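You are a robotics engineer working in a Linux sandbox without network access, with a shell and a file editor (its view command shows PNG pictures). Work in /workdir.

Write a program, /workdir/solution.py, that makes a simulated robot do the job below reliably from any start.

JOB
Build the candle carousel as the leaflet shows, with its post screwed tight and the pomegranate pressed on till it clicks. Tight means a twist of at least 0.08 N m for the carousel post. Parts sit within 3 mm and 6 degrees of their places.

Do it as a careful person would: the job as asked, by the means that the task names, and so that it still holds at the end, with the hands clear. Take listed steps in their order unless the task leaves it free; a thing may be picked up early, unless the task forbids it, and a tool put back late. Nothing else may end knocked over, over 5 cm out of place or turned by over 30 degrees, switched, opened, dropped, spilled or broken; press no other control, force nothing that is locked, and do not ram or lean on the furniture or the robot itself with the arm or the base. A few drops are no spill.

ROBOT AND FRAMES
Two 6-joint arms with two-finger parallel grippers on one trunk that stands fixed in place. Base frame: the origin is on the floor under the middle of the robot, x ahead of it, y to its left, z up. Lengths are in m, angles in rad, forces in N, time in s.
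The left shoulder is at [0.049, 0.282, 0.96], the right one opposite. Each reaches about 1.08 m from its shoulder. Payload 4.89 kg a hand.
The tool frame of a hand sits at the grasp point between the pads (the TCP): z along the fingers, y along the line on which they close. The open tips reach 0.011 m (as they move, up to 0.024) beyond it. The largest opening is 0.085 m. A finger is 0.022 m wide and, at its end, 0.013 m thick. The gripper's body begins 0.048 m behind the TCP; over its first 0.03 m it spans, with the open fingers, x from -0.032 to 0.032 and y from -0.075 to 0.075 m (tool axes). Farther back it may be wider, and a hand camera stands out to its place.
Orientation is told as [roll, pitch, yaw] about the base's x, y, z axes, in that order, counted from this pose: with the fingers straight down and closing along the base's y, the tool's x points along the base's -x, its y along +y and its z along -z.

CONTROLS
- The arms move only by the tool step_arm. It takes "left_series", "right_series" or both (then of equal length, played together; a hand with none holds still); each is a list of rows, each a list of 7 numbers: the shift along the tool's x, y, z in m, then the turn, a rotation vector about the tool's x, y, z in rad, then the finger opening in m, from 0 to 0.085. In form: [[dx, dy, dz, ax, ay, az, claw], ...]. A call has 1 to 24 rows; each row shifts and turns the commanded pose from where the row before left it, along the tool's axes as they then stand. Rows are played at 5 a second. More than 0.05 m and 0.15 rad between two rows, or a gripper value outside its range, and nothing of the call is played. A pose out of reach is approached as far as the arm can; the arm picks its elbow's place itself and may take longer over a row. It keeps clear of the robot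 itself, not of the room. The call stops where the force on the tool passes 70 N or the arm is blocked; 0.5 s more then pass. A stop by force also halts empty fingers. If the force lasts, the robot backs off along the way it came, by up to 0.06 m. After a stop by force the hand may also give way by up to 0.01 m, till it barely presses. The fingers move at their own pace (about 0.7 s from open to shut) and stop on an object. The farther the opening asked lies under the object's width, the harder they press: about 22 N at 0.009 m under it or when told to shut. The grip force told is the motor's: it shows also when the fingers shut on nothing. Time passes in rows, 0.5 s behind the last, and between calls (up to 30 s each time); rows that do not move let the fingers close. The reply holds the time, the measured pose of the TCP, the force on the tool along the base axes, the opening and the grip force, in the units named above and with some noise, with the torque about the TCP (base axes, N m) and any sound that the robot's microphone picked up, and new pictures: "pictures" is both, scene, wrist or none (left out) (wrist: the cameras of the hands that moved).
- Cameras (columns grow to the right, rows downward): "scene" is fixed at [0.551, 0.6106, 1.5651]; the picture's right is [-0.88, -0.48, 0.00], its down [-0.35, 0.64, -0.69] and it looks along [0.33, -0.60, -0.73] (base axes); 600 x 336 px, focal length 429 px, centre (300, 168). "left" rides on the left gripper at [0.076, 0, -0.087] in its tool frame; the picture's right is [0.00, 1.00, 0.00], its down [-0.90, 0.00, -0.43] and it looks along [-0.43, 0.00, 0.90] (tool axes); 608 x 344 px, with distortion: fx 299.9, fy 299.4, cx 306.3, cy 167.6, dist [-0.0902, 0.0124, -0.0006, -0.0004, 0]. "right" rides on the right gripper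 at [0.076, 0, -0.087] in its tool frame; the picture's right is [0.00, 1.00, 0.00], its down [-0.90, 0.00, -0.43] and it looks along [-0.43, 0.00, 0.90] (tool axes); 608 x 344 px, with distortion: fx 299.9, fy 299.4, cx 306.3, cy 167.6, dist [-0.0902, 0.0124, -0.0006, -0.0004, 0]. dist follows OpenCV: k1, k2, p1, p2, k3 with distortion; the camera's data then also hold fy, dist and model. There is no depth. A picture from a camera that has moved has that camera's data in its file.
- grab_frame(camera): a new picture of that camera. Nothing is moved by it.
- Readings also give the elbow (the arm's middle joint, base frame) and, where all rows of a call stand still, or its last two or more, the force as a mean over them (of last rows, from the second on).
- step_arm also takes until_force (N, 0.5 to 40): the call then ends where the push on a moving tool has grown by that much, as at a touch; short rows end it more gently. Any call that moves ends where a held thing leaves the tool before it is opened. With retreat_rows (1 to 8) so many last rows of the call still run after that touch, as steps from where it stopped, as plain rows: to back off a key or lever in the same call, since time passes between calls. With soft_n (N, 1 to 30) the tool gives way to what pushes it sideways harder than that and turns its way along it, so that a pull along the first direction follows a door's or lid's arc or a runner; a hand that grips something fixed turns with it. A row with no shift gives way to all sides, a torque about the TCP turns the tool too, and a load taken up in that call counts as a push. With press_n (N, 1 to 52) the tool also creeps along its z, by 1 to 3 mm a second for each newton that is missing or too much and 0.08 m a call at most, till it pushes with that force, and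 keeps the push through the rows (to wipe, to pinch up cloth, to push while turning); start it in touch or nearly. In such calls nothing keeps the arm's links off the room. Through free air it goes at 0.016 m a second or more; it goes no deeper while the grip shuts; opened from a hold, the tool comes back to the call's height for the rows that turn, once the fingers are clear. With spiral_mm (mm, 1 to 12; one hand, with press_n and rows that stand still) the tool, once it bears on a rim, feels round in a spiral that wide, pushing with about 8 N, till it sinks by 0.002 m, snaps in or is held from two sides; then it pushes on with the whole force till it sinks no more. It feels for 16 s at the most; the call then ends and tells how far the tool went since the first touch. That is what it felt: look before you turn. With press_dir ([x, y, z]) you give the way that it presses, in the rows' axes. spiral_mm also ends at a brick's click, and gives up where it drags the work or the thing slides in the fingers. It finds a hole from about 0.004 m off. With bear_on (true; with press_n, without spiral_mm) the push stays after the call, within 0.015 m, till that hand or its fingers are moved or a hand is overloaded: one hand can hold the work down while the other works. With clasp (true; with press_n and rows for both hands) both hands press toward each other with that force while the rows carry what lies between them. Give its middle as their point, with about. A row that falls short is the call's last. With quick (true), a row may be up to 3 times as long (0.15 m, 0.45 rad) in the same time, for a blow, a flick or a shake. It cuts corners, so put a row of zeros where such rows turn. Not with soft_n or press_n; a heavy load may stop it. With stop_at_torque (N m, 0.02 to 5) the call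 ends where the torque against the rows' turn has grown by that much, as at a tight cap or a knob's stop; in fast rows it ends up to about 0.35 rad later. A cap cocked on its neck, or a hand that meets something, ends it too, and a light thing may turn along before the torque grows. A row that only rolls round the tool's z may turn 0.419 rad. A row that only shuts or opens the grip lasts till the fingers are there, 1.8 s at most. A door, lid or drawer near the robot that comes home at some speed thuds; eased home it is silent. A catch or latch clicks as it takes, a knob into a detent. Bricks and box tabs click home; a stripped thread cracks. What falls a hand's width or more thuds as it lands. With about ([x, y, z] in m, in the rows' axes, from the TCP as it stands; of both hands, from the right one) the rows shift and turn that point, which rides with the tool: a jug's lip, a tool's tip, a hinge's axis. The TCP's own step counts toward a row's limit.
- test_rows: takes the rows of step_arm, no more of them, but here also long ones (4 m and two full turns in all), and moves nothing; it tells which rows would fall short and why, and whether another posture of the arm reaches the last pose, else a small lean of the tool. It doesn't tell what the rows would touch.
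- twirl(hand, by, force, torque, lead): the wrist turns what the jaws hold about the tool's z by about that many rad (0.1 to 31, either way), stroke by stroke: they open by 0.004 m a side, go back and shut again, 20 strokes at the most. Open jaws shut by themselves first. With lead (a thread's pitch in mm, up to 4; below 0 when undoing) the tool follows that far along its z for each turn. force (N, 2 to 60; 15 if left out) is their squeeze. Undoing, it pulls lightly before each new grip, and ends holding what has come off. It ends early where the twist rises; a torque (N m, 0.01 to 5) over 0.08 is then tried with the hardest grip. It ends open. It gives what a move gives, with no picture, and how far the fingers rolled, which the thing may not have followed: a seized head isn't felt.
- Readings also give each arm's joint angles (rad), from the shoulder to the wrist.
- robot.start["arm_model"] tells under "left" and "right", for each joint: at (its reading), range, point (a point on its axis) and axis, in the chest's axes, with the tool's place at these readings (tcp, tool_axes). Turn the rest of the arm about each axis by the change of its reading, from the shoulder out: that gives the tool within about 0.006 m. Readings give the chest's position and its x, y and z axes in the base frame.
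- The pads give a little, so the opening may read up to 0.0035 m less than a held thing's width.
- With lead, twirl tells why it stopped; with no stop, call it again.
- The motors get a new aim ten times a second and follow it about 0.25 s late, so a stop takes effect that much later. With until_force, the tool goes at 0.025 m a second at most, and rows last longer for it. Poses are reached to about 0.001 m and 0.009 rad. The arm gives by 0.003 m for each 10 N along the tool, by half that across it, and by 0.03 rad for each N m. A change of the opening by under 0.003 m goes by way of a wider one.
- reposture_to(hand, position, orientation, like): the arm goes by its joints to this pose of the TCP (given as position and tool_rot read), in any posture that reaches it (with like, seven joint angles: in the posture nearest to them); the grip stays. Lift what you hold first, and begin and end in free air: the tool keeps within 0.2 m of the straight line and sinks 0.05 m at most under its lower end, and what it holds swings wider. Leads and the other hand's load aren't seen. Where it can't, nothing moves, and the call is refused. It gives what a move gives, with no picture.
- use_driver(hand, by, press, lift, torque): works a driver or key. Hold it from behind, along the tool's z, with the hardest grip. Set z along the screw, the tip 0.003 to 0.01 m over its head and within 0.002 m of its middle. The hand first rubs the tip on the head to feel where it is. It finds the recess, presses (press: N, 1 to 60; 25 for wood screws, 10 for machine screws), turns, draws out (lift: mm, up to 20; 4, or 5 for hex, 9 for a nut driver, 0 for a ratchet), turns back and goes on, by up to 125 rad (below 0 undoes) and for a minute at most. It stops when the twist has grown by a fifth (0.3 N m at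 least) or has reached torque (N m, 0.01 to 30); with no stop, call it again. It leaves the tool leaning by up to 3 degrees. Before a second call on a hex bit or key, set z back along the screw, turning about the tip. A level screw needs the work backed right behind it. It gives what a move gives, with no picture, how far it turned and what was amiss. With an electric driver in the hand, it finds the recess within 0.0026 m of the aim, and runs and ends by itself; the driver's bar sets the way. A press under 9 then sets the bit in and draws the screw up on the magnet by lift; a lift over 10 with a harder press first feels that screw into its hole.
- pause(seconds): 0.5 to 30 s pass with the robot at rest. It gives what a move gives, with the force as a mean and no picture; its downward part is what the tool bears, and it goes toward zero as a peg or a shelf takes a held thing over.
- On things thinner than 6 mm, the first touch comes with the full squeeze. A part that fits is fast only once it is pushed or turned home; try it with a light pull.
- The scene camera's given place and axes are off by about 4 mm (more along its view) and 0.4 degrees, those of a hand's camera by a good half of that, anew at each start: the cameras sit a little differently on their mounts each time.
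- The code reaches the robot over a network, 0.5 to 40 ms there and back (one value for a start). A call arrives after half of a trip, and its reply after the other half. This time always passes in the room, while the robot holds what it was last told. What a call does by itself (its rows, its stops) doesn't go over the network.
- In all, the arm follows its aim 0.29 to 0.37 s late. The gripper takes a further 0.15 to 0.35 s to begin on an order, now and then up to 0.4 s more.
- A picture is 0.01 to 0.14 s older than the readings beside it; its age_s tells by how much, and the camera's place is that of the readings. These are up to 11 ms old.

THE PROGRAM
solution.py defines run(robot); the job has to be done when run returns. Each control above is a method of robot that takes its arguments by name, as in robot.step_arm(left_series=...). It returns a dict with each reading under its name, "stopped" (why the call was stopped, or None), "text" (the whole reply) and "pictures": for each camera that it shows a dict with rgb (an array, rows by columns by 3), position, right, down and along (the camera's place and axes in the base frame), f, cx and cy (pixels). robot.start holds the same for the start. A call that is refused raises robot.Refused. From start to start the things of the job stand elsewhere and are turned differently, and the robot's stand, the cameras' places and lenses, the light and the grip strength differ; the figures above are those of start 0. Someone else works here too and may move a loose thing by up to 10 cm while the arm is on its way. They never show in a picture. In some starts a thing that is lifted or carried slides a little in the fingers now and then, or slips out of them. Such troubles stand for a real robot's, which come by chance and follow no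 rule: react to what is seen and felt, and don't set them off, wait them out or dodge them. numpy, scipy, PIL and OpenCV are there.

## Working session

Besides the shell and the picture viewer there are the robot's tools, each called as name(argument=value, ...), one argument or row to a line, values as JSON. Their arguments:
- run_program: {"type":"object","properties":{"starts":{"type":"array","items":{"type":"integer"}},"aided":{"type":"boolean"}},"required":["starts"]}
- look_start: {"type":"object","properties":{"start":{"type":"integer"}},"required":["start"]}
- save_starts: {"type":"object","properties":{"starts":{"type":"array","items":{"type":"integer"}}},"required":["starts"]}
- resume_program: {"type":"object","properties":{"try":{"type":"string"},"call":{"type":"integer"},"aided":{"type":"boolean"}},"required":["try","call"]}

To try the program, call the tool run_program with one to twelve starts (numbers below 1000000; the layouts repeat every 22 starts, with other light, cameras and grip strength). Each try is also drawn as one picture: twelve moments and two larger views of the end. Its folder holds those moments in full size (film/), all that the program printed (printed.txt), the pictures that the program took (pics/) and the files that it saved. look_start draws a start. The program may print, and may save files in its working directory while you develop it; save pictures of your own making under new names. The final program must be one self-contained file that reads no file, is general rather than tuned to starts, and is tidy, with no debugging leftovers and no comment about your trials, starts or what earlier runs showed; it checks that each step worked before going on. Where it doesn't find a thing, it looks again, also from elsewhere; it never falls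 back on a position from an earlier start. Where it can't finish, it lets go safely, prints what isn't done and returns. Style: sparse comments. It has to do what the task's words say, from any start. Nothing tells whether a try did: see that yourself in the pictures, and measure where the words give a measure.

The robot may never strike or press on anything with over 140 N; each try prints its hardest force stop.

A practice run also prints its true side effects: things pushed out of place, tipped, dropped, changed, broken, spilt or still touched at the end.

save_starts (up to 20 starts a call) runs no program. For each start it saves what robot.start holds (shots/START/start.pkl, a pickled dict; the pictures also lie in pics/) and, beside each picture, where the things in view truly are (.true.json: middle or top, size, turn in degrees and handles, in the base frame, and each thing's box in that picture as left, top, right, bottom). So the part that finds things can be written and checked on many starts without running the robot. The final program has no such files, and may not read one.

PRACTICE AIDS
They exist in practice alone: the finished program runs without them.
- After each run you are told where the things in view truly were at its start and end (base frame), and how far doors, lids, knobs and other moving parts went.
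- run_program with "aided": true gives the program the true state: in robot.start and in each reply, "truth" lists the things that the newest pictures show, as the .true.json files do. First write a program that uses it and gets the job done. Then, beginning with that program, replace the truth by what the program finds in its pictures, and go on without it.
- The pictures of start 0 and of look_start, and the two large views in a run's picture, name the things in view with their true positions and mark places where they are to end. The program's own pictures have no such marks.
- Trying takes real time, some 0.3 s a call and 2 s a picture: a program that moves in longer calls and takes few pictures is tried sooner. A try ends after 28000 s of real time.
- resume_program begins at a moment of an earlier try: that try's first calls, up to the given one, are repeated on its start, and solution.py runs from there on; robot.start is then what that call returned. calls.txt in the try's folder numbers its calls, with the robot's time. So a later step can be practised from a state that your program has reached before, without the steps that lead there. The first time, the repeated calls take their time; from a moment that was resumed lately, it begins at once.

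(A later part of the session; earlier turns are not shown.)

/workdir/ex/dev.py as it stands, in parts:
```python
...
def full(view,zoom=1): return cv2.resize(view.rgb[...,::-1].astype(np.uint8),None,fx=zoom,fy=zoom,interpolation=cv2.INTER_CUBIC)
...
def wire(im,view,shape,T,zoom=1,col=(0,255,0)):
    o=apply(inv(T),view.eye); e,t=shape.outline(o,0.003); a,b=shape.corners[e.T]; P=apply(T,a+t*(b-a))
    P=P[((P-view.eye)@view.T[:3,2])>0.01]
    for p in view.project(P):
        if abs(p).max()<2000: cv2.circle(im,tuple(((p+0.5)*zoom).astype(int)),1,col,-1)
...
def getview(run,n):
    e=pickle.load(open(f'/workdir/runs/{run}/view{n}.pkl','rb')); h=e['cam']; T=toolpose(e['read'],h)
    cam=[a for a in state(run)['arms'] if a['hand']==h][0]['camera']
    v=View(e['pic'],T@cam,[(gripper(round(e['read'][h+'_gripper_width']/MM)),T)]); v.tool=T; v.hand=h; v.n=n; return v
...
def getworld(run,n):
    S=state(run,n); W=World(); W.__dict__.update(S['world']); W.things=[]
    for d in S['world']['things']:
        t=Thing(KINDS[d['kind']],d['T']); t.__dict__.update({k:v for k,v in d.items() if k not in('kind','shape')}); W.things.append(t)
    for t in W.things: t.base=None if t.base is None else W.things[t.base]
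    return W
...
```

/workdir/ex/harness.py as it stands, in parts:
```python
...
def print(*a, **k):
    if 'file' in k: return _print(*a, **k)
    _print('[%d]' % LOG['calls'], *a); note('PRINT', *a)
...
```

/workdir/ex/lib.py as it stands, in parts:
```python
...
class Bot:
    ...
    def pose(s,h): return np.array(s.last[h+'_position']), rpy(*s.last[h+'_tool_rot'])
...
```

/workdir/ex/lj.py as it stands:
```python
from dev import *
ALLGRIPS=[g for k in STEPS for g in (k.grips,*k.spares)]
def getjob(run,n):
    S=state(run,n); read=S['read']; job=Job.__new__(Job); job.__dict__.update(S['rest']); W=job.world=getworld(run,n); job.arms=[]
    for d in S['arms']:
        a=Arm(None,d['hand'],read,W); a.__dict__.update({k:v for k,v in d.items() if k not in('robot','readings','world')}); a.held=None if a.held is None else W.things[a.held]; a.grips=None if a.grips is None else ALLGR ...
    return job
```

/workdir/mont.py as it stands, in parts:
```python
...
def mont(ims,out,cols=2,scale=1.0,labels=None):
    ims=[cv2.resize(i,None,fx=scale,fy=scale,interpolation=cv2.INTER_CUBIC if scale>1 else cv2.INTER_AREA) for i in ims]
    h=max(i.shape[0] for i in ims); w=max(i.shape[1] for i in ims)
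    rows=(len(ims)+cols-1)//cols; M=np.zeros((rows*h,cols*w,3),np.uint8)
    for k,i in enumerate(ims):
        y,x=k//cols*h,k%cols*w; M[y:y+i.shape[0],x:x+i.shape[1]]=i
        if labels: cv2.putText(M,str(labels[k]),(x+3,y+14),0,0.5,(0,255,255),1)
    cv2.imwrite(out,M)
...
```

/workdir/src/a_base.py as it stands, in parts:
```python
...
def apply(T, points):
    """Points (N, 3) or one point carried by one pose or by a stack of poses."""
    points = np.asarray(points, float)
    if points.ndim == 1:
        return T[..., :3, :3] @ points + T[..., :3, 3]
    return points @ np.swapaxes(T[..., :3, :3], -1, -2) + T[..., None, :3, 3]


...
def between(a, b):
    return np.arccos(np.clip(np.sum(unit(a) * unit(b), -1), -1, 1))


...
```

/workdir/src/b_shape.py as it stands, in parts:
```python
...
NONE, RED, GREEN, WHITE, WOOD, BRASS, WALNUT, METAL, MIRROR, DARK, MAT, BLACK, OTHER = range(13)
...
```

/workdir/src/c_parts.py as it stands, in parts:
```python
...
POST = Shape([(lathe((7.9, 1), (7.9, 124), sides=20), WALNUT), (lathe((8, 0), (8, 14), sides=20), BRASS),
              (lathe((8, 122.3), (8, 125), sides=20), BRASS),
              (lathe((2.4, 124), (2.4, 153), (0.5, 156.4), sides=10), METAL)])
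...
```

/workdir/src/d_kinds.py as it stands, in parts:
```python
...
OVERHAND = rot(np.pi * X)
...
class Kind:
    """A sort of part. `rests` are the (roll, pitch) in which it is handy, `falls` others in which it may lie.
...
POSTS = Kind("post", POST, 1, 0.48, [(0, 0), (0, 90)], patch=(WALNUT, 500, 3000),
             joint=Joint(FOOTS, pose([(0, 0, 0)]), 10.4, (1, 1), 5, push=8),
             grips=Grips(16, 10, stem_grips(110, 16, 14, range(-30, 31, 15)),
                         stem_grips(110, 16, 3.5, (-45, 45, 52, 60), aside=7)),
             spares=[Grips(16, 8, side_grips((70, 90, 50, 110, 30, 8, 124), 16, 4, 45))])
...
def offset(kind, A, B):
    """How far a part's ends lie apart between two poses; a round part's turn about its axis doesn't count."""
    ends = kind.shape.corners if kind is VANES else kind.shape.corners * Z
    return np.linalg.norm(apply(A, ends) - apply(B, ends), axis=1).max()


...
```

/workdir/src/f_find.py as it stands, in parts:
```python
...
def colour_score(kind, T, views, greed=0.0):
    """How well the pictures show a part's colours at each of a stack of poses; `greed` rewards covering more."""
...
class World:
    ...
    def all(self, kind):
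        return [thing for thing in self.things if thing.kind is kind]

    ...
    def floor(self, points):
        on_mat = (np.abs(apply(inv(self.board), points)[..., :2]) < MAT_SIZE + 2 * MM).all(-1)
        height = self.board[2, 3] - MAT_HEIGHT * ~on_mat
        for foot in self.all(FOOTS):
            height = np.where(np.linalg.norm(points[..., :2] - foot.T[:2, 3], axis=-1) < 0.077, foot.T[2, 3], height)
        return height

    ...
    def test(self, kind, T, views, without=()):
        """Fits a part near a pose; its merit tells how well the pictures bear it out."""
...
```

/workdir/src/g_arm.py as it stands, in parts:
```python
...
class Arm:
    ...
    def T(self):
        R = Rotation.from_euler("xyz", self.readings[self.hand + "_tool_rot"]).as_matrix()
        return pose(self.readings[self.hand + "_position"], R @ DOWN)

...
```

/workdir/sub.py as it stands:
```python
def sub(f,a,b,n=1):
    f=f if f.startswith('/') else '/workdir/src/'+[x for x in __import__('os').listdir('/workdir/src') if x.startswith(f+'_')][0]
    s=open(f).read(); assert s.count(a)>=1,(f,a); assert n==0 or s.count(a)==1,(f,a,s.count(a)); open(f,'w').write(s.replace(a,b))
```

View /workdir/v.png

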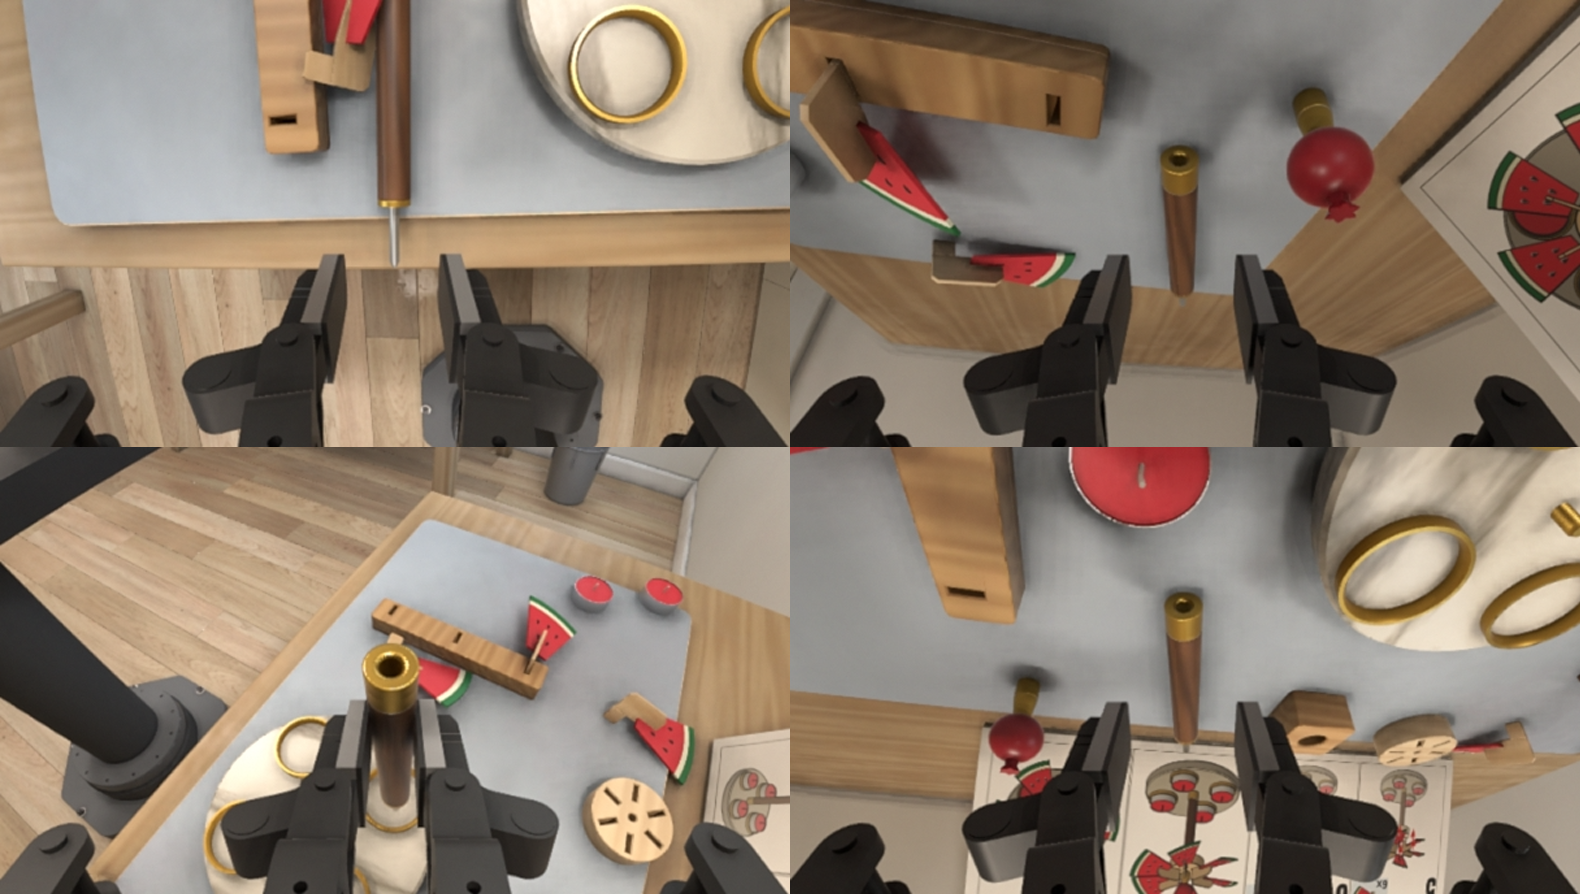

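```bash
cd /workdir; python - <<'E'
from sub import sub
sub('d','''POSTS = Kind("post", POST, 1, 0.48, [(0, 0), (0, 90)], patch=(WALNUT, 500, 3000),
''','''POSTS = Kind("post", POST, 1, 0.48, [(0, 0), (0, 90)], patch=(WALNUT, 500, 3000), twins=[pose([0.125 * Z], OVERHAND)],
''')
sub('f','''            for start in (first, max(tried, key=itemgetter(0))[1]):
''','''            for start in (first, *(T for _, T, _, _ in tried)):
''')
E
cd ex; cat > t2.py <<'E'
# lying post: does the test come to the same pose from either end?
from lj import *
import re
ims=[]; lab=[]; bad=0; tot=0
for run in sys.argv[1:]:
    L=open(f'/workdir/runs/{run}/notes.txt').read().splitlines()
    ns=[int(re.findall(r'^\[(\d+)\]',l)[0]) for l in L if 'refit post' in l and 'tilt 0' not in l][:24]
    for n in ns:
        if not os.path.exists(f'/workdir/runs/{run}/state{n}.pkl') and 0: continue
        try: v=getview(run,n)
        except FileNotFoundError: continue
        W=getworld(run,n); P=W.all(POSTS)
        if not P or P[0].held is not None:
            W=getworld(run,n-1); P=W.all(POSTS)
            if not P or P[0].held is not None: continue
        t=P[0]
        a=W.test(POSTS,t.T,[v],[t]); b=W.test(POSTS,t.T@POSTS.twins[0][0],[v],[t])
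        o=1000*offset(POSTS,a.T,b.T); tot+=1; bad+=o>5
        print(run,n,'merit %.2f %.2f apart %.0f from belief %.0f tilt %.0f %.0f'%(a.merit,b.merit,o,1000*offset(POSTS,a.T,t.T),np.degrees(between(a.T[:3,2],Z)),np.degrees(between(b.T[:3,2],Z)))) if o>5 or offset(POSTS,a.T,t.T)>0.005 else None
        if o>5 and len(ims)<12:
            im=full(v,0.85); wire(im,v,POST,a.T,0.85); wire(im,v,POST,b.T,0.85,(255,0,255)); ims.append(im); lab.append('%s %d'%(run,n))
print(bad,tot)
mont(ims,'/workdir/v.png',3,labels=lab)
E
python t2.py 026_start1 026_start0 026_start3 025_start0 025_start1 025_start3
```

```text
026_start1 25 merit 0.03 0.02 apart 0 from belief 191 tilt 90 90
026_start1 32 merit 0.00 0.66 apart 5 from belief 7 tilt 65 67
026_start1 33 merit 0.55 0.00 apart 187 from belief 2 tilt 64 113
026_start1 69 merit 0.17 0.08 apart 5 from belief 37 tilt 90 90
026_start1 79 merit 0.45 0.43 apart 0 from belief 188 tilt 90 90
026_start1 108 merit 0.68 0.90 apart 179 from belief 1 tilt 90 90
026_start1 130 merit 0.77 1.13 apart 176 from belief 0 tilt 90 90
026_start1 175 merit 1.12 1.41 apart 6 from belief 183 tilt 90 90
026_start1 195 merit 0.86 0.78 apart 1 from belief 184 tilt 90 90
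026_start1 196 merit 0.81 0.71 apart 182 from belief 182 tilt 90 90
026_start1 217 merit 0.90 1.15 apart 5 from belief 185 tilt 90 90
026_start1 262 merit 0.96 0.76 apart 183 from belief 183 tilt 90 90
026_start1 263 merit 1.12 0.68 apart 7 from belief 177 tilt 90 90
026_start0 24 merit 1.21 1.52 apart 6 from belief 2 tilt 90 93
025_start0 25 merit 1.24 1.08 apart 20 from belief 20 tilt 102 90
025_start0 26 merit 1.62 1.33 apart 6 from belief 1 tilt 102 103
025_start0 41 merit 1.52 1.47 apart 0 from belief 188 tilt 90 90
025_start0 50 merit 1.46 1.42 apart 0 from belief 188 tilt 90 90
025_start0 51 merit 1.37 1.36 apart 0 from belief 187 tilt 90 90
025_start0 61 merit 1.41 1.42 apart 0 from belief 188 tilt 90 90
025_start0 62 merit 1.48 1.47 apart 0 from belief 188 tilt 90 90
025_start0 74 merit 1.50 1.49 apart 0 from belief 188 tilt 90 90
025_start0 75 merit 1.41 1.43 apart 0 from belief 188 tilt 90 90
025_start0 85 merit 1.48 1.45 apart 0 from belief 188 tilt 90 90
025_start0 86 merit 1.42 1.45 apart 0 from belief 188 tilt 90 90
025_start0 96 merit 1.44 1.41 apart 0 from belief 188 tilt 90 90
025_start0 97 merit 1.44 1.46 apart 0 from belief 188 tilt 90 90
025_start0 106 merit 1.42 1.44 apart 0 from belief 188 tilt 90 90
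025_start0 107 merit 1.47 1.40 apart 0 from belief 188 tilt 90 90
025_start0 117 merit 1.48 1.49 apart 0 from belief 188 tilt 90 90
025_start0 118 merit 1.45 1.45 apart 0 from belief 188 tilt 90 90
025_start0 129 merit 1.44 1.43 apart 0 from belief 188 tilt 90 90
025_start0 130 merit 1.41 1.40 apart 0 from belief 187 tilt 90 90
025_start0 139 merit 1.45 1.44 apart 0 from belief 188 tilt 90 90
025_start0 140 merit 1.42 1.41 apart 0 from belief 187 tilt 90 90
025_start0 151 merit 1.47 1.47 apart 0 from belief 188 tilt 90 90
025_start1 27 merit 0.72 0.73 apart 188 from belief 190 tilt 93 89
025_start1 31 merit 0.71 0.65 apart 20 from belief 4 tilt 90 85
025_start3 23 merit 0.75 0.79 apart 3 from belief 22 tilt 90 90
025_start3 26 merit 0.72 0.64 apart 21 from belief 21 tilt 105 90
025_start3 37 merit 0.58 0.64 apart 0 from belief 191 tilt 90 90
025_start3 39 merit 0.79 0.80 apart 0 from belief 191 tilt 90 90
025_start3 49 merit 0.78 0.78 apart 0 from belief 189 tilt 90 90
025_start3 50 merit 0.82 0.85 apart 0 from belief 189 tilt 90 90
025_start3 59 merit 0.80 0.81 apart 0 from belief 189 tilt 90 90
025_start3 60 merit 0.82 0.80 apart 0 from belief 189 tilt 90 90
025_start3 70 merit 0.80 0.79 apart 0 from belief 189 tilt 90 90
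025_start3 71 merit 0.75 0.81 apart 0 from belief 189 tilt 90 90
025_start3 80 merit 0.82 0.80 apart 0 from belief 189 tilt 90 90
025_start3 81 merit 0.82 0.82 apart 0 from belief 189 tilt 90 90
025_start3 90 merit 0.84 0.85 apart 0 from belief 189 tilt 90 90
025_start3 91 merit 0.81 0.78 apart 0 from belief 188 tilt 90 90
025_start3 101 merit 0.84 0.84 apart 0 from belief 189 tilt 90 90
025_start3 102 merit 0.79 0.77 apart 0 from belief 189 tilt 90 90
025_start3 111 merit 0.82 0.80 apart 0 from belief 188 tilt 90 90
025_start3 112 merit 0.82 0.82 apart 0 from belief 188 tilt 90 90
025_start3 121 merit 0.82 0.82 apart 0 from belief 188 tilt 90 90
025_start3 122 merit 0.75 0.77 apart 0 from belief 188 tilt 90 90
025_start3 132 merit 0.73 0.74 apart 0 from belief 189 tilt 90 90
025_start3 133 merit 0.83 0.79 apart 0 from belief 188 tilt 90 90
14 104
```

```bash
cd /workdir; python - <<'E'
from sub import sub
sub('d',''' twins=[pose([0.125 * Z], OVERHAND)],
''','''
             twins=[pose(np.linspace(0.1, 0.15, 17)[:, None] * Z, OVERHAND)],
''')
E
cd ex; sed -i 's/POSTS.twins\[0\]\[0\]/POSTS.twins[0][8]/; s/if o>5 or offset(POSTS,a.T,t.T)>0.005 else/if o>5 else/' t2.py; python t2.py 026_start1 026_start0 026_start3 025_start0 025_start1 025_start3
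```

```text
026_start1 25 merit 0.07 0.02 apart 189 from belief 3 tilt 90 90
026_start1 32 merit 0.00 0.80 apart 187 from belief 179 tilt 115 67
026_start1 33 merit 0.00 0.59 apart 184 from belief 178 tilt 115 90
026_start1 79 merit 0.45 0.57 apart 177 from belief 188 tilt 90 90
026_start1 90 merit 1.34 0.89 apart 177 from belief 177 tilt 90 90
026_start1 94 merit 1.28 0.89 apart 177 from belief 177 tilt 90 90
026_start1 107 merit 1.30 0.99 apart 177 from belief 177 tilt 90 90
026_start1 108 merit 1.19 0.93 apart 189 from belief 177 tilt 90 90
026_start1 129 merit 1.13 0.61 apart 195 from belief 177 tilt 90 90
026_start1 151 merit 1.12 0.81 apart 188 from belief 177 tilt 90 90
026_start1 152 merit 1.20 0.94 apart 188 from belief 177 tilt 90 90
026_start1 174 merit 1.51 0.85 apart 195 from belief 177 tilt 90 90
026_start1 195 merit 1.27 0.90 apart 188 from belief 177 tilt 90 90
026_start1 196 merit 1.31 0.90 apart 188 from belief 177 tilt 90 90
026_start1 218 merit 1.43 0.91 apart 188 from belief 176 tilt 90 90
026_start1 239 merit 1.40 0.95 apart 188 from belief 176 tilt 90 90
026_start1 240 merit 1.16 0.94 apart 188 from belief 177 tilt 90 90
026_start1 262 merit 1.41 0.91 apart 188 from belief 177 tilt 90 90
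026_start1 263 merit 1.18 0.85 apart 188 from belief 177 tilt 90 90
026_start0 24 merit 1.21 1.52 apart 6 from belief 2 tilt 90 93
025_start0 25 merit 1.24 0.61 apart 187 from belief 20 tilt 102 90
025_start0 26 merit 1.62 1.33 apart 6 from belief 1 tilt 102 103
025_start1 27 merit 0.89 0.73 apart 196 from belief 198 tilt 92 89
025_start1 31 merit 0.71 0.85 apart 29 from belief 4 tilt 90 84
025_start3 23 merit 0.86 1.52 apart 183 from belief 202 tilt 77 103
025_start3 24 merit 0.88 1.19 apart 182 from belief 200 tilt 77 90
025_start3 26 merit 0.70 0.63 apart 201 from belief 194 tilt 75 90
025_start3 28 merit 0.97 1.48 apart 26 from belief 3 tilt 90 101
025_start3 37 merit 0.72 1.53 apart 188 from belief 202 tilt 90 90
025_start3 39 merit 0.87 1.42 apart 188 from belief 203 tilt 90 90
025_start3 49 merit 0.72 1.55 apart 12 from belief 0 tilt 90 90
025_start3 50 merit 0.73 1.53 apart 12 from belief 0 tilt 90 90
025_start3 59 merit 0.85 1.49 apart 188 from belief 200 tilt 90 90
025_start3 60 merit 0.85 1.48 apart 188 from belief 200 tilt 90 90
025_start3 70 merit 0.85 1.56 apart 188 from belief 200 tilt 90 90
025_start3 71 merit 0.68 1.50 apart 12 from belief 0 tilt 90 90
025_start3 80 merit 0.87 1.54 apart 188 from belief 200 tilt 90 90
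025_start3 81 merit 0.84 1.52 apart 188 from belief 200 tilt 90 90
025_start3 90 merit 0.92 1.52 apart 188 from belief 200 tilt 90 90
025_start3 91 merit 0.73 1.51 apart 12 from belief 0 tilt 90 90
025_start3 101 merit 0.86 1.51 apart 188 from belief 200 tilt 90 90
025_start3 102 merit 0.81 1.51 apart 188 from belief 200 tilt 90 90
025_start3 111 merit 0.72 1.47 apart 12 from belief 1 tilt 90 90
025_start3 112 merit 0.82 1.53 apart 188 from belief 199 tilt 90 90
025_start3 121 merit 0.89 1.56 apart 188 from belief 200 tilt 90 90
025_start3 122 merit 0.70 1.50 apart 12 from belief 0 tilt 90 90
025_start3 132 merit 0.66 1.46 apart 12 from belief 0 tilt 90 90
025_start3 133 merit 0.79 1.51 apart 188 from belief 200 tilt 90 90
48 104
```

View /workdir/v.png

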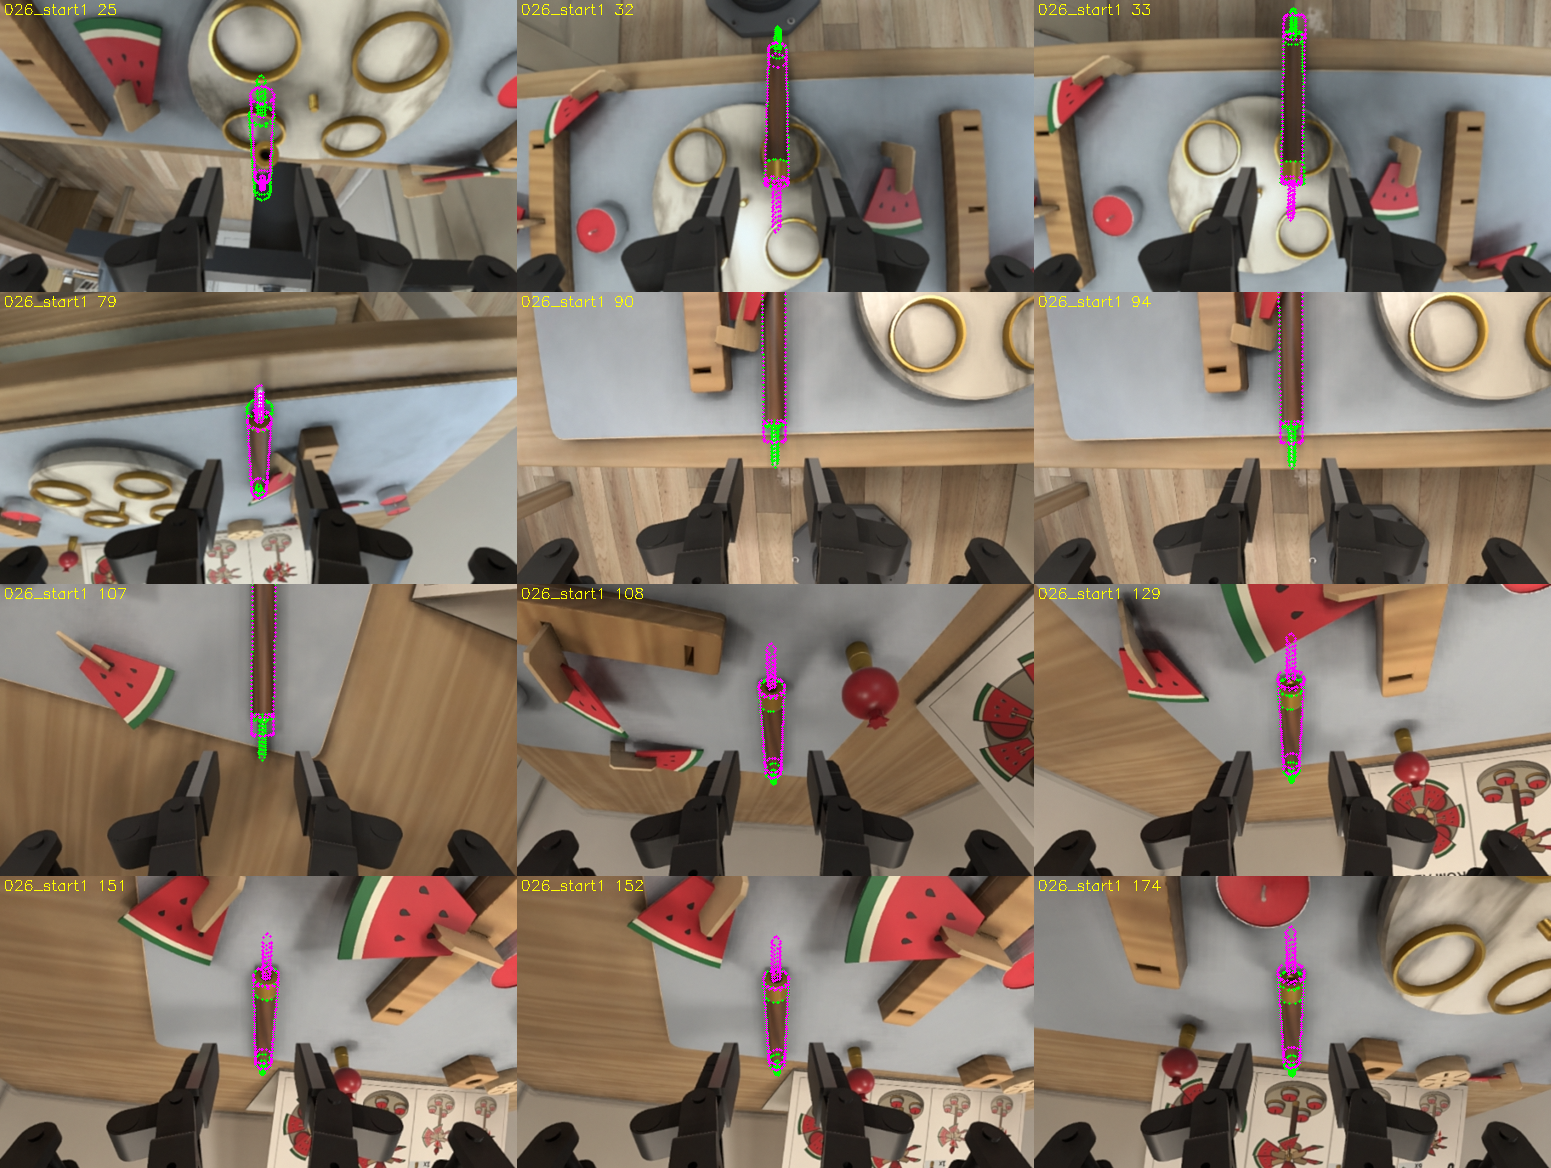

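```bash
cd /workdir; python - <<'E'
from sub import sub
sub('d','''twins=[pose(np.linspace(0.1, 0.15, 17)[:, None] * Z, OVERHAND)],''','''twins=[SLIDES, SLIDES @ pose(0.125 * Z, OVERHAND)],''')
sub('d','''SIGHTS = ''','''SLIDES = pose(np.linspace(-0.03, 0.03, 21)[:, None] * Z)
SIGHTS = ''')
E
cd ex; sed -i 's/POSTS.twins\[0\]\[8\]/POSTS.twins[1][10]/' t2.py; python t2.py 026_start1 026_start0 026_start3 025_start0 025_start1 025_start3
```

```text
026_start1 25 merit 0.07 0.02 apart 189 from belief 3 tilt 90 90
026_start3 46 merit 1.06 1.05 apart 28 from belief 1 tilt 103 90
025_start0 25 merit 1.30 1.21 apart 10 from belief 22 tilt 103 101
025_start0 26 merit 1.62 1.33 apart 6 from belief 1 tilt 102 103
025_start1 31 merit 0.83 1.15 apart 16 from belief 27 tilt 84 87
025_start3 24 merit 1.27 1.17 apart 26 from belief 32 tilt 104 90
025_start3 26 merit 1.33 1.34 apart 13 from belief 33 tilt 104 103
025_start3 28 merit 1.44 1.41 apart 20 from belief 23 tilt 100 90
8 104
```

View /workdir/v.png

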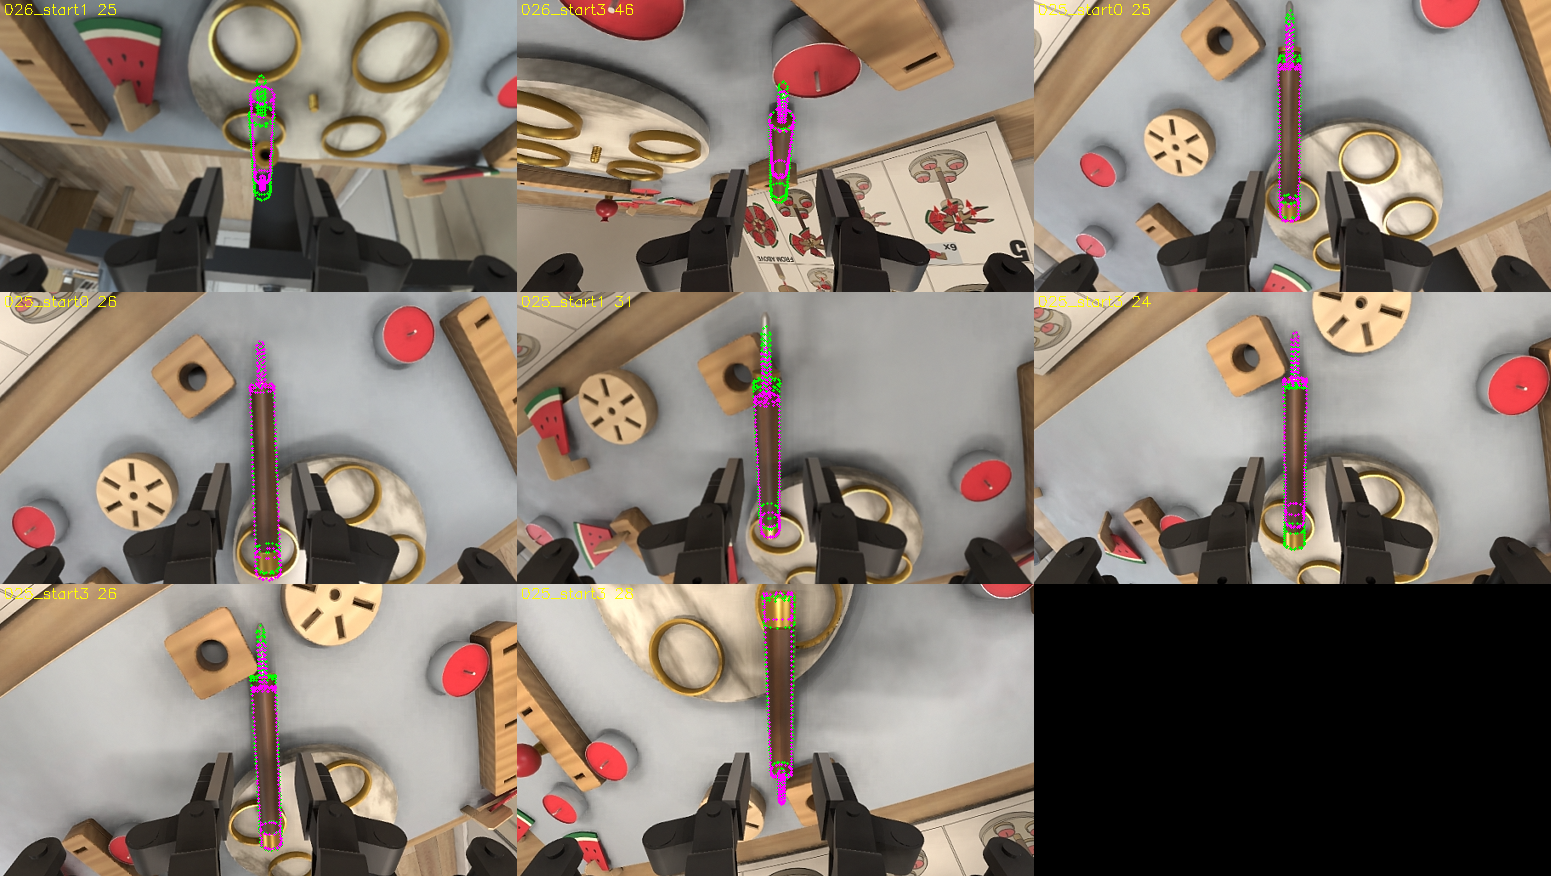

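```bash
cd /workdir; python - <<'E'
from sub import sub
sub('f','''            return favour * share * count * colour_score(kind, T[None], views, 1)[0], T, share, count
''','''            points = apply(T, kind.cloud)
            favour /= 1 + 5 * np.mean(points[:, 2] < self.floor(points) - 0.005)
            return favour * share * count * colour_score(kind, T[None], views, 1)[0], T, share, count
''')
E
cd ex; python t2.py 026_start1 026_start0 026_start3 025_start0 025_start1 025_start3; cat mcv.py; cat ../src/b_shape.py | sed -n 60,131p
```

```text
026_start1 25 merit 0.07 0.06 apart 33 from belief 3 tilt 90 89
026_start3 46 merit 1.06 1.05 apart 28 from belief 1 tilt 103 90
025_start0 25 merit 1.30 0.61 apart 182 from belief 22 tilt 103 90
025_start0 26 merit 1.62 1.33 apart 6 from belief 1 tilt 102 103
025_start1 31 merit 0.83 1.15 apart 16 from belief 27 tilt 84 87
025_start3 24 merit 1.27 0.58 apart 181 from belief 32 tilt 104 90
025_start3 26 merit 1.33 1.34 apart 13 from belief 33 tilt 104 103
025_start3 28 merit 1.44 1.49 apart 10 from belief 23 tilt 100 96
8 104
from mc import *
runs=[r for r in sorted(os.listdir('/workdir/runs')) if r[:4] in('022_','023_') and r!='023_start54']
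H=held_states(runs); ims=[]
for spec in sys.argv[1:]:
    name,ids=spec.split(':')
    for i in map(int,ids.split(',')):
        rng=np.random.default_rng(i); run,n=H[name][rng.integers(len(H[name]))]
        job=getjob(run,n); t=sample(job,rng); W=job.world; im=np.full((280,280,3),255,np.uint8); c=t.centre
        px=lambda P:np.c_[140-(P[:,1]-c[1])*1000,140-(P[:,0]-c[0])*1000].astype(int)
        cv2.polylines(im,[px(apply(W.board,np.array([(1,1,0),(1,-1,0),(-1,-1,0),(-1,1,0)])*(0.155,0.35,0)))],True,(150,150,150))
        P=np.vstack([apply(W.board,FIXTURE_CLOUD)]+[apply(o.T,o.kind.cloud) for o in W.things if o is not t]); P=P[np.argsort(P[:,2])]
        for p,q in zip(px(P),P): cv2.circle(im,tuple(p),1,(0,150,0) if q[2]<0.775 else (255,150,0),-1)
        for p in px(apply(t.T,t.kind.cloud)): cv2.circle(im,tuple(p),1,(0,0,255),-1)
        cv2.putText(im,'%s %d (%.2f %.2f)'%(name[:4],i,*c[:2]),(3,14),0,0.45,(0,0,0)); cv2.rectangle(im,(0,0),(279,279),0); ims.append(im)
while len(ims)%5: ims.append(ims[0]*0)
cv2.imwrite('/workdir/v.png',np.vstack([np.hstack(ims[k:k+5]) for k in range(0,len(ims),5)]))
        for (corners, _, *parent), planes in zip(self.solids, np.split(self.planes, self.first[1:])):
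            if parent:
                continue
            low, high = corners.min(0), corners.max(0)
            reach = np.linalg.norm(corners - (low + high) / 2, axis=1).max() + cap
            pairs = cKDTree(apply(T, (low + high) / 2)).sparse_distance_matrix(tree, reach, output_type="ndarray")
            index = pairs["i"]
            local = np.einsum("nij,nj->ni", back[index, :, :3], tree.data[pairs["j"]]) + back[index, :, 3]
            near = ((local > low - cap) & (local < high + cap)).all(1)
            np.minimum.at(least, index[near], (local[near] @ planes[:, :3].T + planes[:, 3]).max(1))
        return least

    def cloud(self, spacing):
        """Points on the shape, about `spacing` apart, corners and edges first."""
        a, b = self.corners[self.ends.T]
        steps = np.ceil(2 * np.linalg.norm(b - a, axis=1) / spacing).astype(int)
        points = [self.corners] + [np.linspace(p, q, n + 1) for p, q, n in zip(a, b, steps)]
        for corners, *_ in self.solids:
            for p, q, r in corners[ConvexHull(corners).simplices]:
                steps = int(max(np.linalg.norm(q - p), np.linalg.norm(r - p)) * 2 / spacing) + 2
                points.append(np.linspace(p, np.linspace(q, r, steps), steps).reshape(-1, 3))
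        points = np.vstack(points)
        points = points[np.unique(np.floor(points / spacing), axis=0, return_index=True)[1]]
        return points[np.abs(self.distance(points)) < 0.3 * MM]

    def samples(self, count):
        """Points, normals and colours on the visible faces, equally many of each colour."""
        rng, found = np.random.default_rng(0), []
        for corners, colour, *parent in self.solids:
            if parent and colour != DARK:
                continue
            hull = ConvexHull(corners)
            a, b, c = corners[hull.simplices].transpose(1, 0, 2)
            area = np.linalg.norm(np.cross(b - a, c - a), axis=1)
            face = rng.choice(len(area), int(area.sum() / MM ** 2 / 4), p=area / area.sum())
            points = np.einsum("nk,nkj->nj", rng.dirichlet((1, 1, 1), len(face)), corners[hull.simplices[face]])
            normals = hull.equations[face, :3]
            depth = self.distance(points - 0.003 * MM * normals)
            seen = depth > 0.005 * MM if parent else np.abs(depth + 0.003 * MM) < 0.002 * MM
            found.append(np.c_[points, normals, np.full(len(face), colour)][seen])
        found = rng.permutation(np.vstack(found))
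        found = np.vstack([found[found[:, 6] == colour][:count] for colour in set(self.colour)])
        return found[:, :3], found[:, 3:6], found[:, 6].astype(int)

    def cast(self, origin, rays):
        """Distance and colour of what each ray meets first."""
        slope = (rays @ self.planes[:, :3].T).astype(np.float32)
        slope[np.abs(slope) < 1e-9] = 1e-9
        t = -(self.planes[:, :3] @ origin + self.planes[:, 3]).astype(np.float32) / slope
        enter = np.maximum.reduceat(np.where(slope < 0, t, -np.inf), self.first, axis=1)
        leave = np.minimum.reduceat(np.where(slope > 0, t, np.inf), self.first, axis=1)
        colour = np.tile(self.colour, (len(rays), 1))
        for hole, solid in self.holes:
            inside = (enter[:, hole] <= enter[:, solid]) & (enter[:, solid] < leave[:, hole])
            enter[inside, solid] = leave[inside, hole]
            colour[inside, solid] = self.colour[hole]
            enter[:, hole] = np.inf
        enter[(enter >= leave) | (enter < 0)] = np.inf
        nearest, every = enter.argmin(1), np.arange(len(rays))
        distance = enter[every, nearest]
        return distance, np.where(np.isfinite(distance), colour[every, nearest], NONE)

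    def outline(self, origin, spacing):
        """Points along the creases and the silhouette, as corner pairs and fractions."""
        front = (self.planes[:, :3] @ origin + self.planes[:, 3] > 0)[self.sides]
        ends = self.ends[(front[:, 0] != front[:, 1]) | (front[:, 0] & self.sharp)]
        length = np.linalg.norm(self.corners[ends[:, 0]] - self.corners[ends[:, 1]], axis=1)
        total = np.cumsum(length)
        marks = np.arange(spacing / 2, total[-1], spacing)
        edge = np.searchsorted(total, marks)
        return ends[edge], (1 - (total[edge] - marks) / length[edge])[:, None]
```

```bash
cd /workdir/ex; (python mc.py 200 vane > /tmp/a.txt 2>&1 &  python mc.py 80 tealight pomegranate > /tmp/b.txt 2>&1; wait); cat /tmp/a.txt /tmp/b.txt
```

```text
vane {'direct': 72, 'spare': 107, 'none': 21} 1.3s each 33:r96 z-3 tilt4; 45:r126 z-5 tilt135; 61:r187 z-5 tilt150; 64:r91 z-1 tilt104; 83:r93 z-5 tilt135; 87:r190 z-5 tilt135; 98:r29 z17 tilt104; 100:r114 z-3 tilt81; 103:r68 z10 tilt27; 108:r129 z-3 tilt81; 109:r35 z17 tilt104; 113:r60 z13 tilt150; 123:r37 z15 tilt81; 131:r125 z-3 tilt81; 133:r66 z10 tilt27; 158:r106 z-5 tilt135; 173:r94 z-8 tilt27; 178:r48 z13 tilt135; 188:r31 z15 tilt81; 194:r112 z-3 tilt81; 199:r120 z-5 tilt135
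tealight {'spare': 43, 'none': 3, 'direct': 34} 1.2s each 1:r149 z-10 tilt0; 21:r369 z-19 tilt180; 53:r126 z-10 tilt180
pomegranate {'spare': 42, 'direct': 28, 'none': 10} 2.1s each 15:r367 z-14 tilt77; 18:r154 z-5 tilt77; 19:r35 z13 tilt77; 24:r150 z-5 tilt77; 44:r19 z13 tilt77; 49:r151 z-5 tilt77; 51:r126 z-5 tilt77; 62:r90 z-5 tilt77; 70:r77 z13 tilt77; 79:r408 z-14 tilt77
```

```bash
cd /workdir/ex; python mcv.py vane:33,45,61,64,83,87,98,100,103,108,109,113,123,131,133,158,173,178,188,194 pomegranate:15,18,19,24,44,49,51,62,70,79 && echo ok
```

```text
ok
```

View /workdir/v.png

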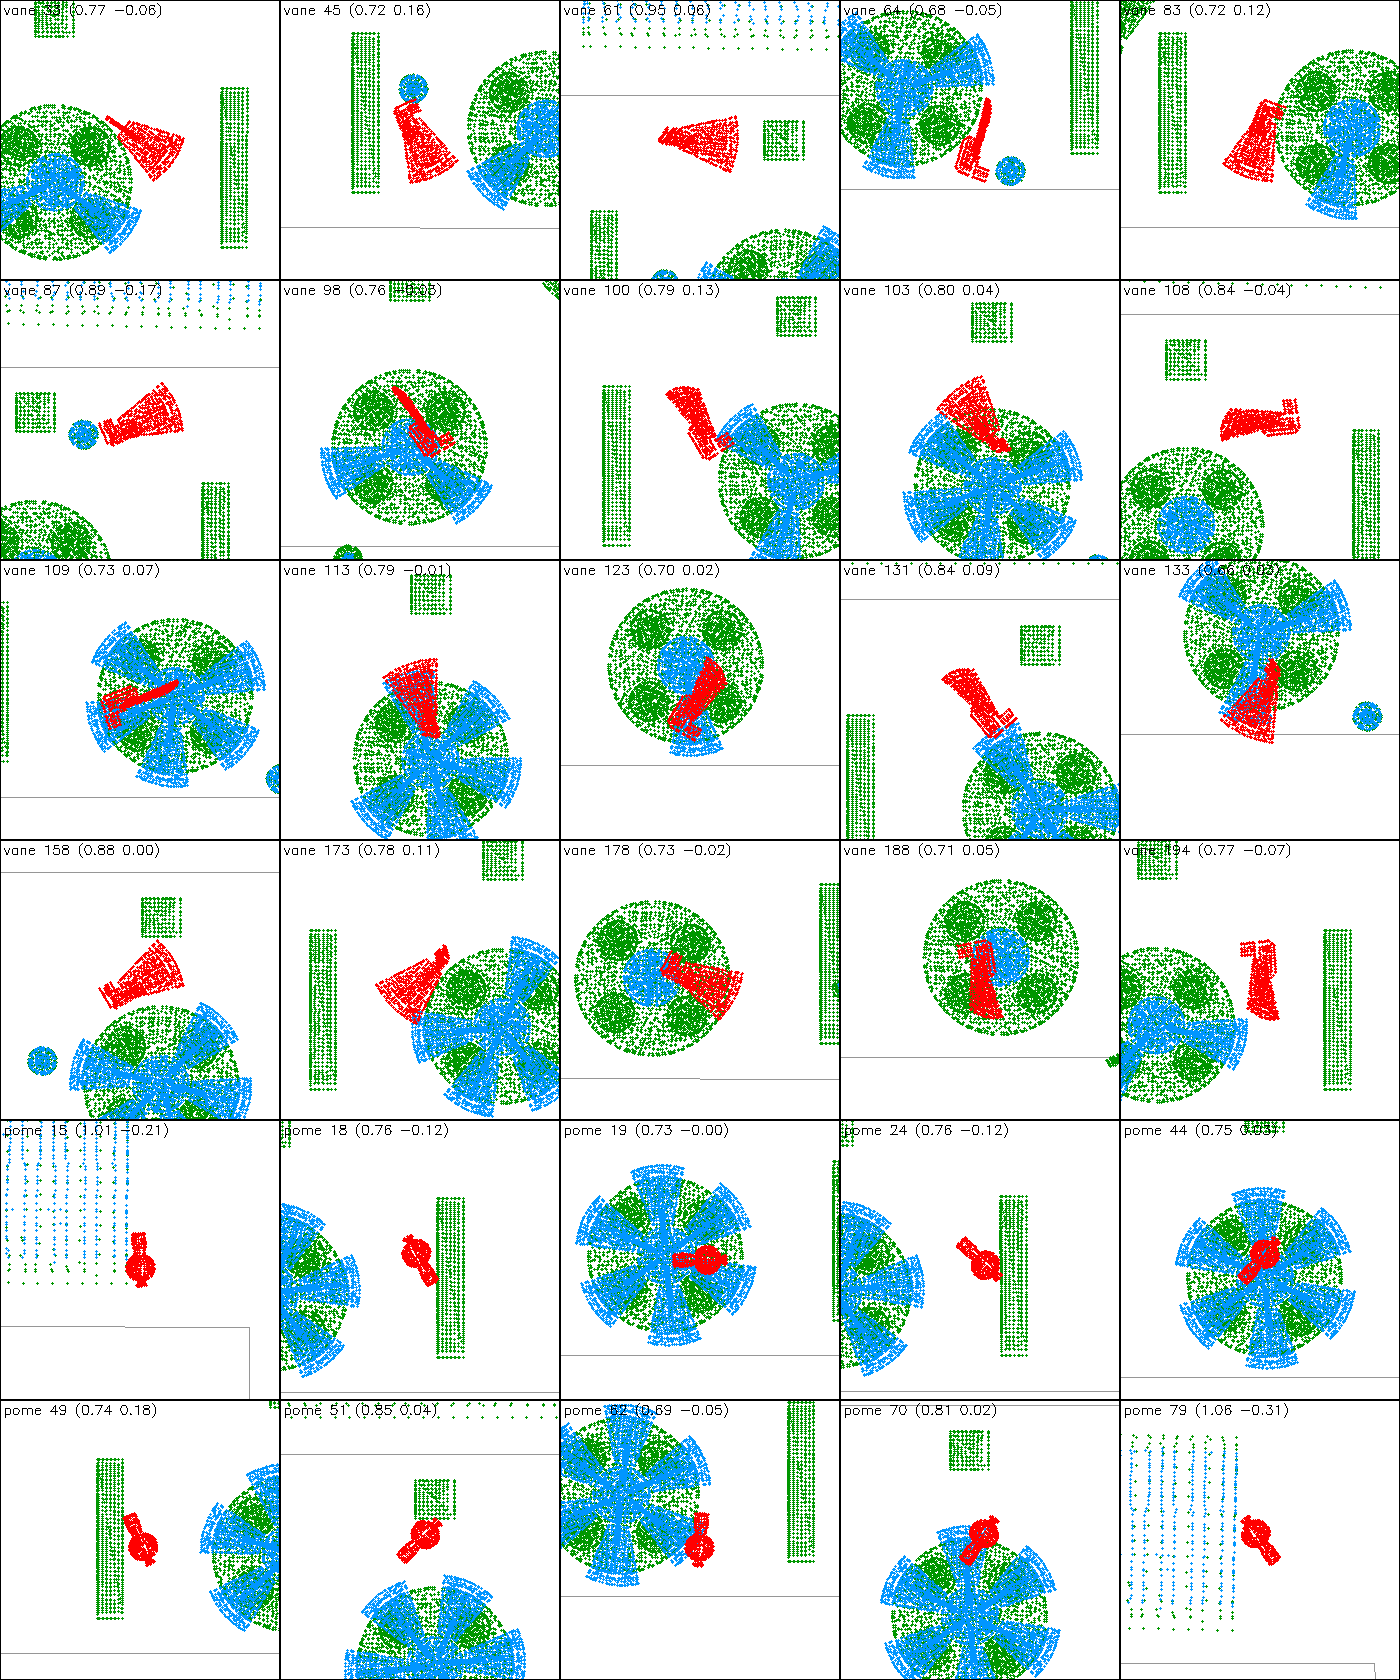

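```bash
cd /workdir; cat src/a_base.py | sed -n 1,109p; sed -n 1,58p src/b_shape.py
```

```text
"""Builds the candle carousel: post, tealights, hub, vanes, pomegranate."""
import collections
import contextlib
import copy
import functools
import itertools
from operator import itemgetter

import cv2
import numpy as np
from scipy.linalg import block_diag
from scipy.ndimage import map_coordinates
from scipy.sparse.csgraph import dijkstra
from scipy.spatial import ConvexHull, cKDTree
from scipy.spatial.transform import Rotation

MM = 1e-3
X, Y, Z = np.eye(3)
HANDS = ("left", "right")


# ---------------------------------------------------------------- poses

def unit(v):
    v = np.asarray(v, float)
    return v / np.maximum(np.linalg.norm(v, axis=-1, keepdims=True), 1e-12)


def dot(a, b):
    return (a * b).sum(-1)


def rot(v):
    return Rotation.from_rotvec(v).as_matrix()


def rotvec(R):
    return Rotation.from_matrix(R).as_rotvec()


def pose(p=(0, 0, 0), R=np.eye(3)):
    p, R = np.asarray(p, float), np.asarray(R, float)
    T = np.zeros(np.broadcast_shapes(p.shape[:-1], R.shape[:-2]) + (4, 4))
    T[..., :3, :3], T[..., :3, 3], T[..., 3, 3] = R, p, 1
    return T


def turn(v):
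    return pose(R=rot(v))


def inv(T):
    Rt = np.swapaxes(T[..., :3, :3], -1, -2)
    return pose(-(Rt @ T[..., :3, 3:])[..., 0], Rt)


def apply(T, points):
    """Points (N, 3) or one point carried by one pose or by a stack of poses."""
    points = np.asarray(points, float)
    if points.ndim == 1:
        return T[..., :3, :3] @ points + T[..., :3, 3]
    return points @ np.swapaxes(T[..., :3, :3], -1, -2) + T[..., None, :3, 3]


def align(a, b):
    """The least rotation that takes direction a to direction b."""
    axis = np.cross(a, b)
    angle = np.arctan2(np.linalg.norm(axis), np.dot(a, b))
    if np.linalg.norm(axis) < 1e-9:
        axis = np.cross(a, X if abs(a[0]) < 0.9 else Y)
    return rot(unit(axis) * angle)


def between(a, b):
    return np.arccos(np.clip(np.sum(unit(a) * unit(b), -1), -1, 1))


def gap(A, B):
    """Distance and angle between two poses."""
    return np.linalg.norm(A[:3, 3] - B[:3, 3]), np.linalg.norm(rotvec(A[:3, :3].T @ B[:3, :3]))


def blend(A, B, t):
    t = np.asarray(t, float)[:, None]
    return pose(A[:3, 3] + t * (B[:3, 3] - A[:3, 3]), A[:3, :3] @ rot(t * rotvec(A[:3, :3].T @ B[:3, :3])))


def circle(count):
    return np.arange(count) * 2 * np.pi / count


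def heading(angle):
    return np.stack([np.cos(angle), np.sin(angle), 0 * angle], -1)


def raised(T, height):
    return pose(np.multiply.outer(height, Z)) @ T


def backed(T, distance):
    return T @ pose(np.multiply.outer(distance, -Z))


def nudge(T, centre, step):
    """T shifted by step[:3] and turned by step[3:] about `centre`, all in outer axes."""
    R = rot(step[3:])
    return pose(centre + step[:3] - R @ centre, R) @ T



# ---------------------------------------------------------------- shapes (given in mm)

NONE, RED, GREEN, WHITE, WOOD, BRASS, WALNUT, METAL, MIRROR, DARK, MAT, BLACK, OTHER = range(13)


def prism(outline, low, high, axis=2):
    outline = np.asarray(outline, float)
    return np.vstack([np.insert(outline, axis, level, axis=1) for level in (low, high)]) * MM


def box(x0, x1, y0, y1, z0, z1):
    return prism([(x0, y0), (x1, y0), (x1, y1), (x0, y1)], z0, z1)


def lathe(*profile, sides=32):
    a = circle(sides)
    grow = 1 + (np.pi / sides) ** 2 / 3
    return np.vstack([np.c_[grow * r * np.cos(a), grow * r * np.sin(a), np.full(sides, z)]
                      for r, z in profile]) * MM


class Shape:
    """Convex solids, each given as (corners, colour) or as (corners, colour, solid it is a hole in)."""

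    def __init__(self, solids):
        self.solids = solids
        self.colour = np.array([s[1] for s in solids])
        self.holes = [(k, s[2]) for k, s in enumerate(solids) if len(s) > 2]
        self.corners = np.vstack([s[0] for s in solids])
        planes, ends, sides, self.first = [], [], [], []
        seen = 0
        for solid in solids:
            hull = ConvexHull(solid[0])
            _, keep, face = np.unique(hull.equations.round(6) + 0.0, axis=0, return_index=True, return_inverse=True)
            face = face.ravel() + len(planes)
            self.first.append(len(planes))
            planes += list(hull.equations[keep])
            i, k = np.nonzero(face[:, None] < face[hull.neighbors])
            ends.append(np.c_[hull.simplices[i, (k + 1) % 3], hull.simplices[i, (k + 2) % 3]] + seen)
            sides.append(np.c_[face[i], face[hull.neighbors[i, k]]])
            seen += len(solid[0])
        self.planes, self.ends, self.sides = np.array(planes), np.vstack(ends), np.vstack(sides)
        normals = self.planes[self.sides, :3]
        self.sharp = between(normals[:, 0], normals[:, 1]) > 0.6
        self.centre = (self.corners.min(0) + self.corners.max(0)) / 2
        self.radius = np.linalg.norm(self.corners - self.centre, axis=1).max()

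    def distance(self, points):
        """A lower bound of each point's distance from the shape, negative inside."""
        each = np.maximum.reduceat(points @ self.planes[:, :3].T + self.planes[:, 3], self.first, axis=-1)
        for hole, solid in self.holes:
            each[..., solid] = np.maximum(each[..., solid], -each[..., hole])
            each[..., hole] = np.inf
        return each.min(-1)

    def clearance(self, T, tree, cap):
        """The least distance of a tree's points from the shape at each of a stack of poses, up to `cap`."""
```

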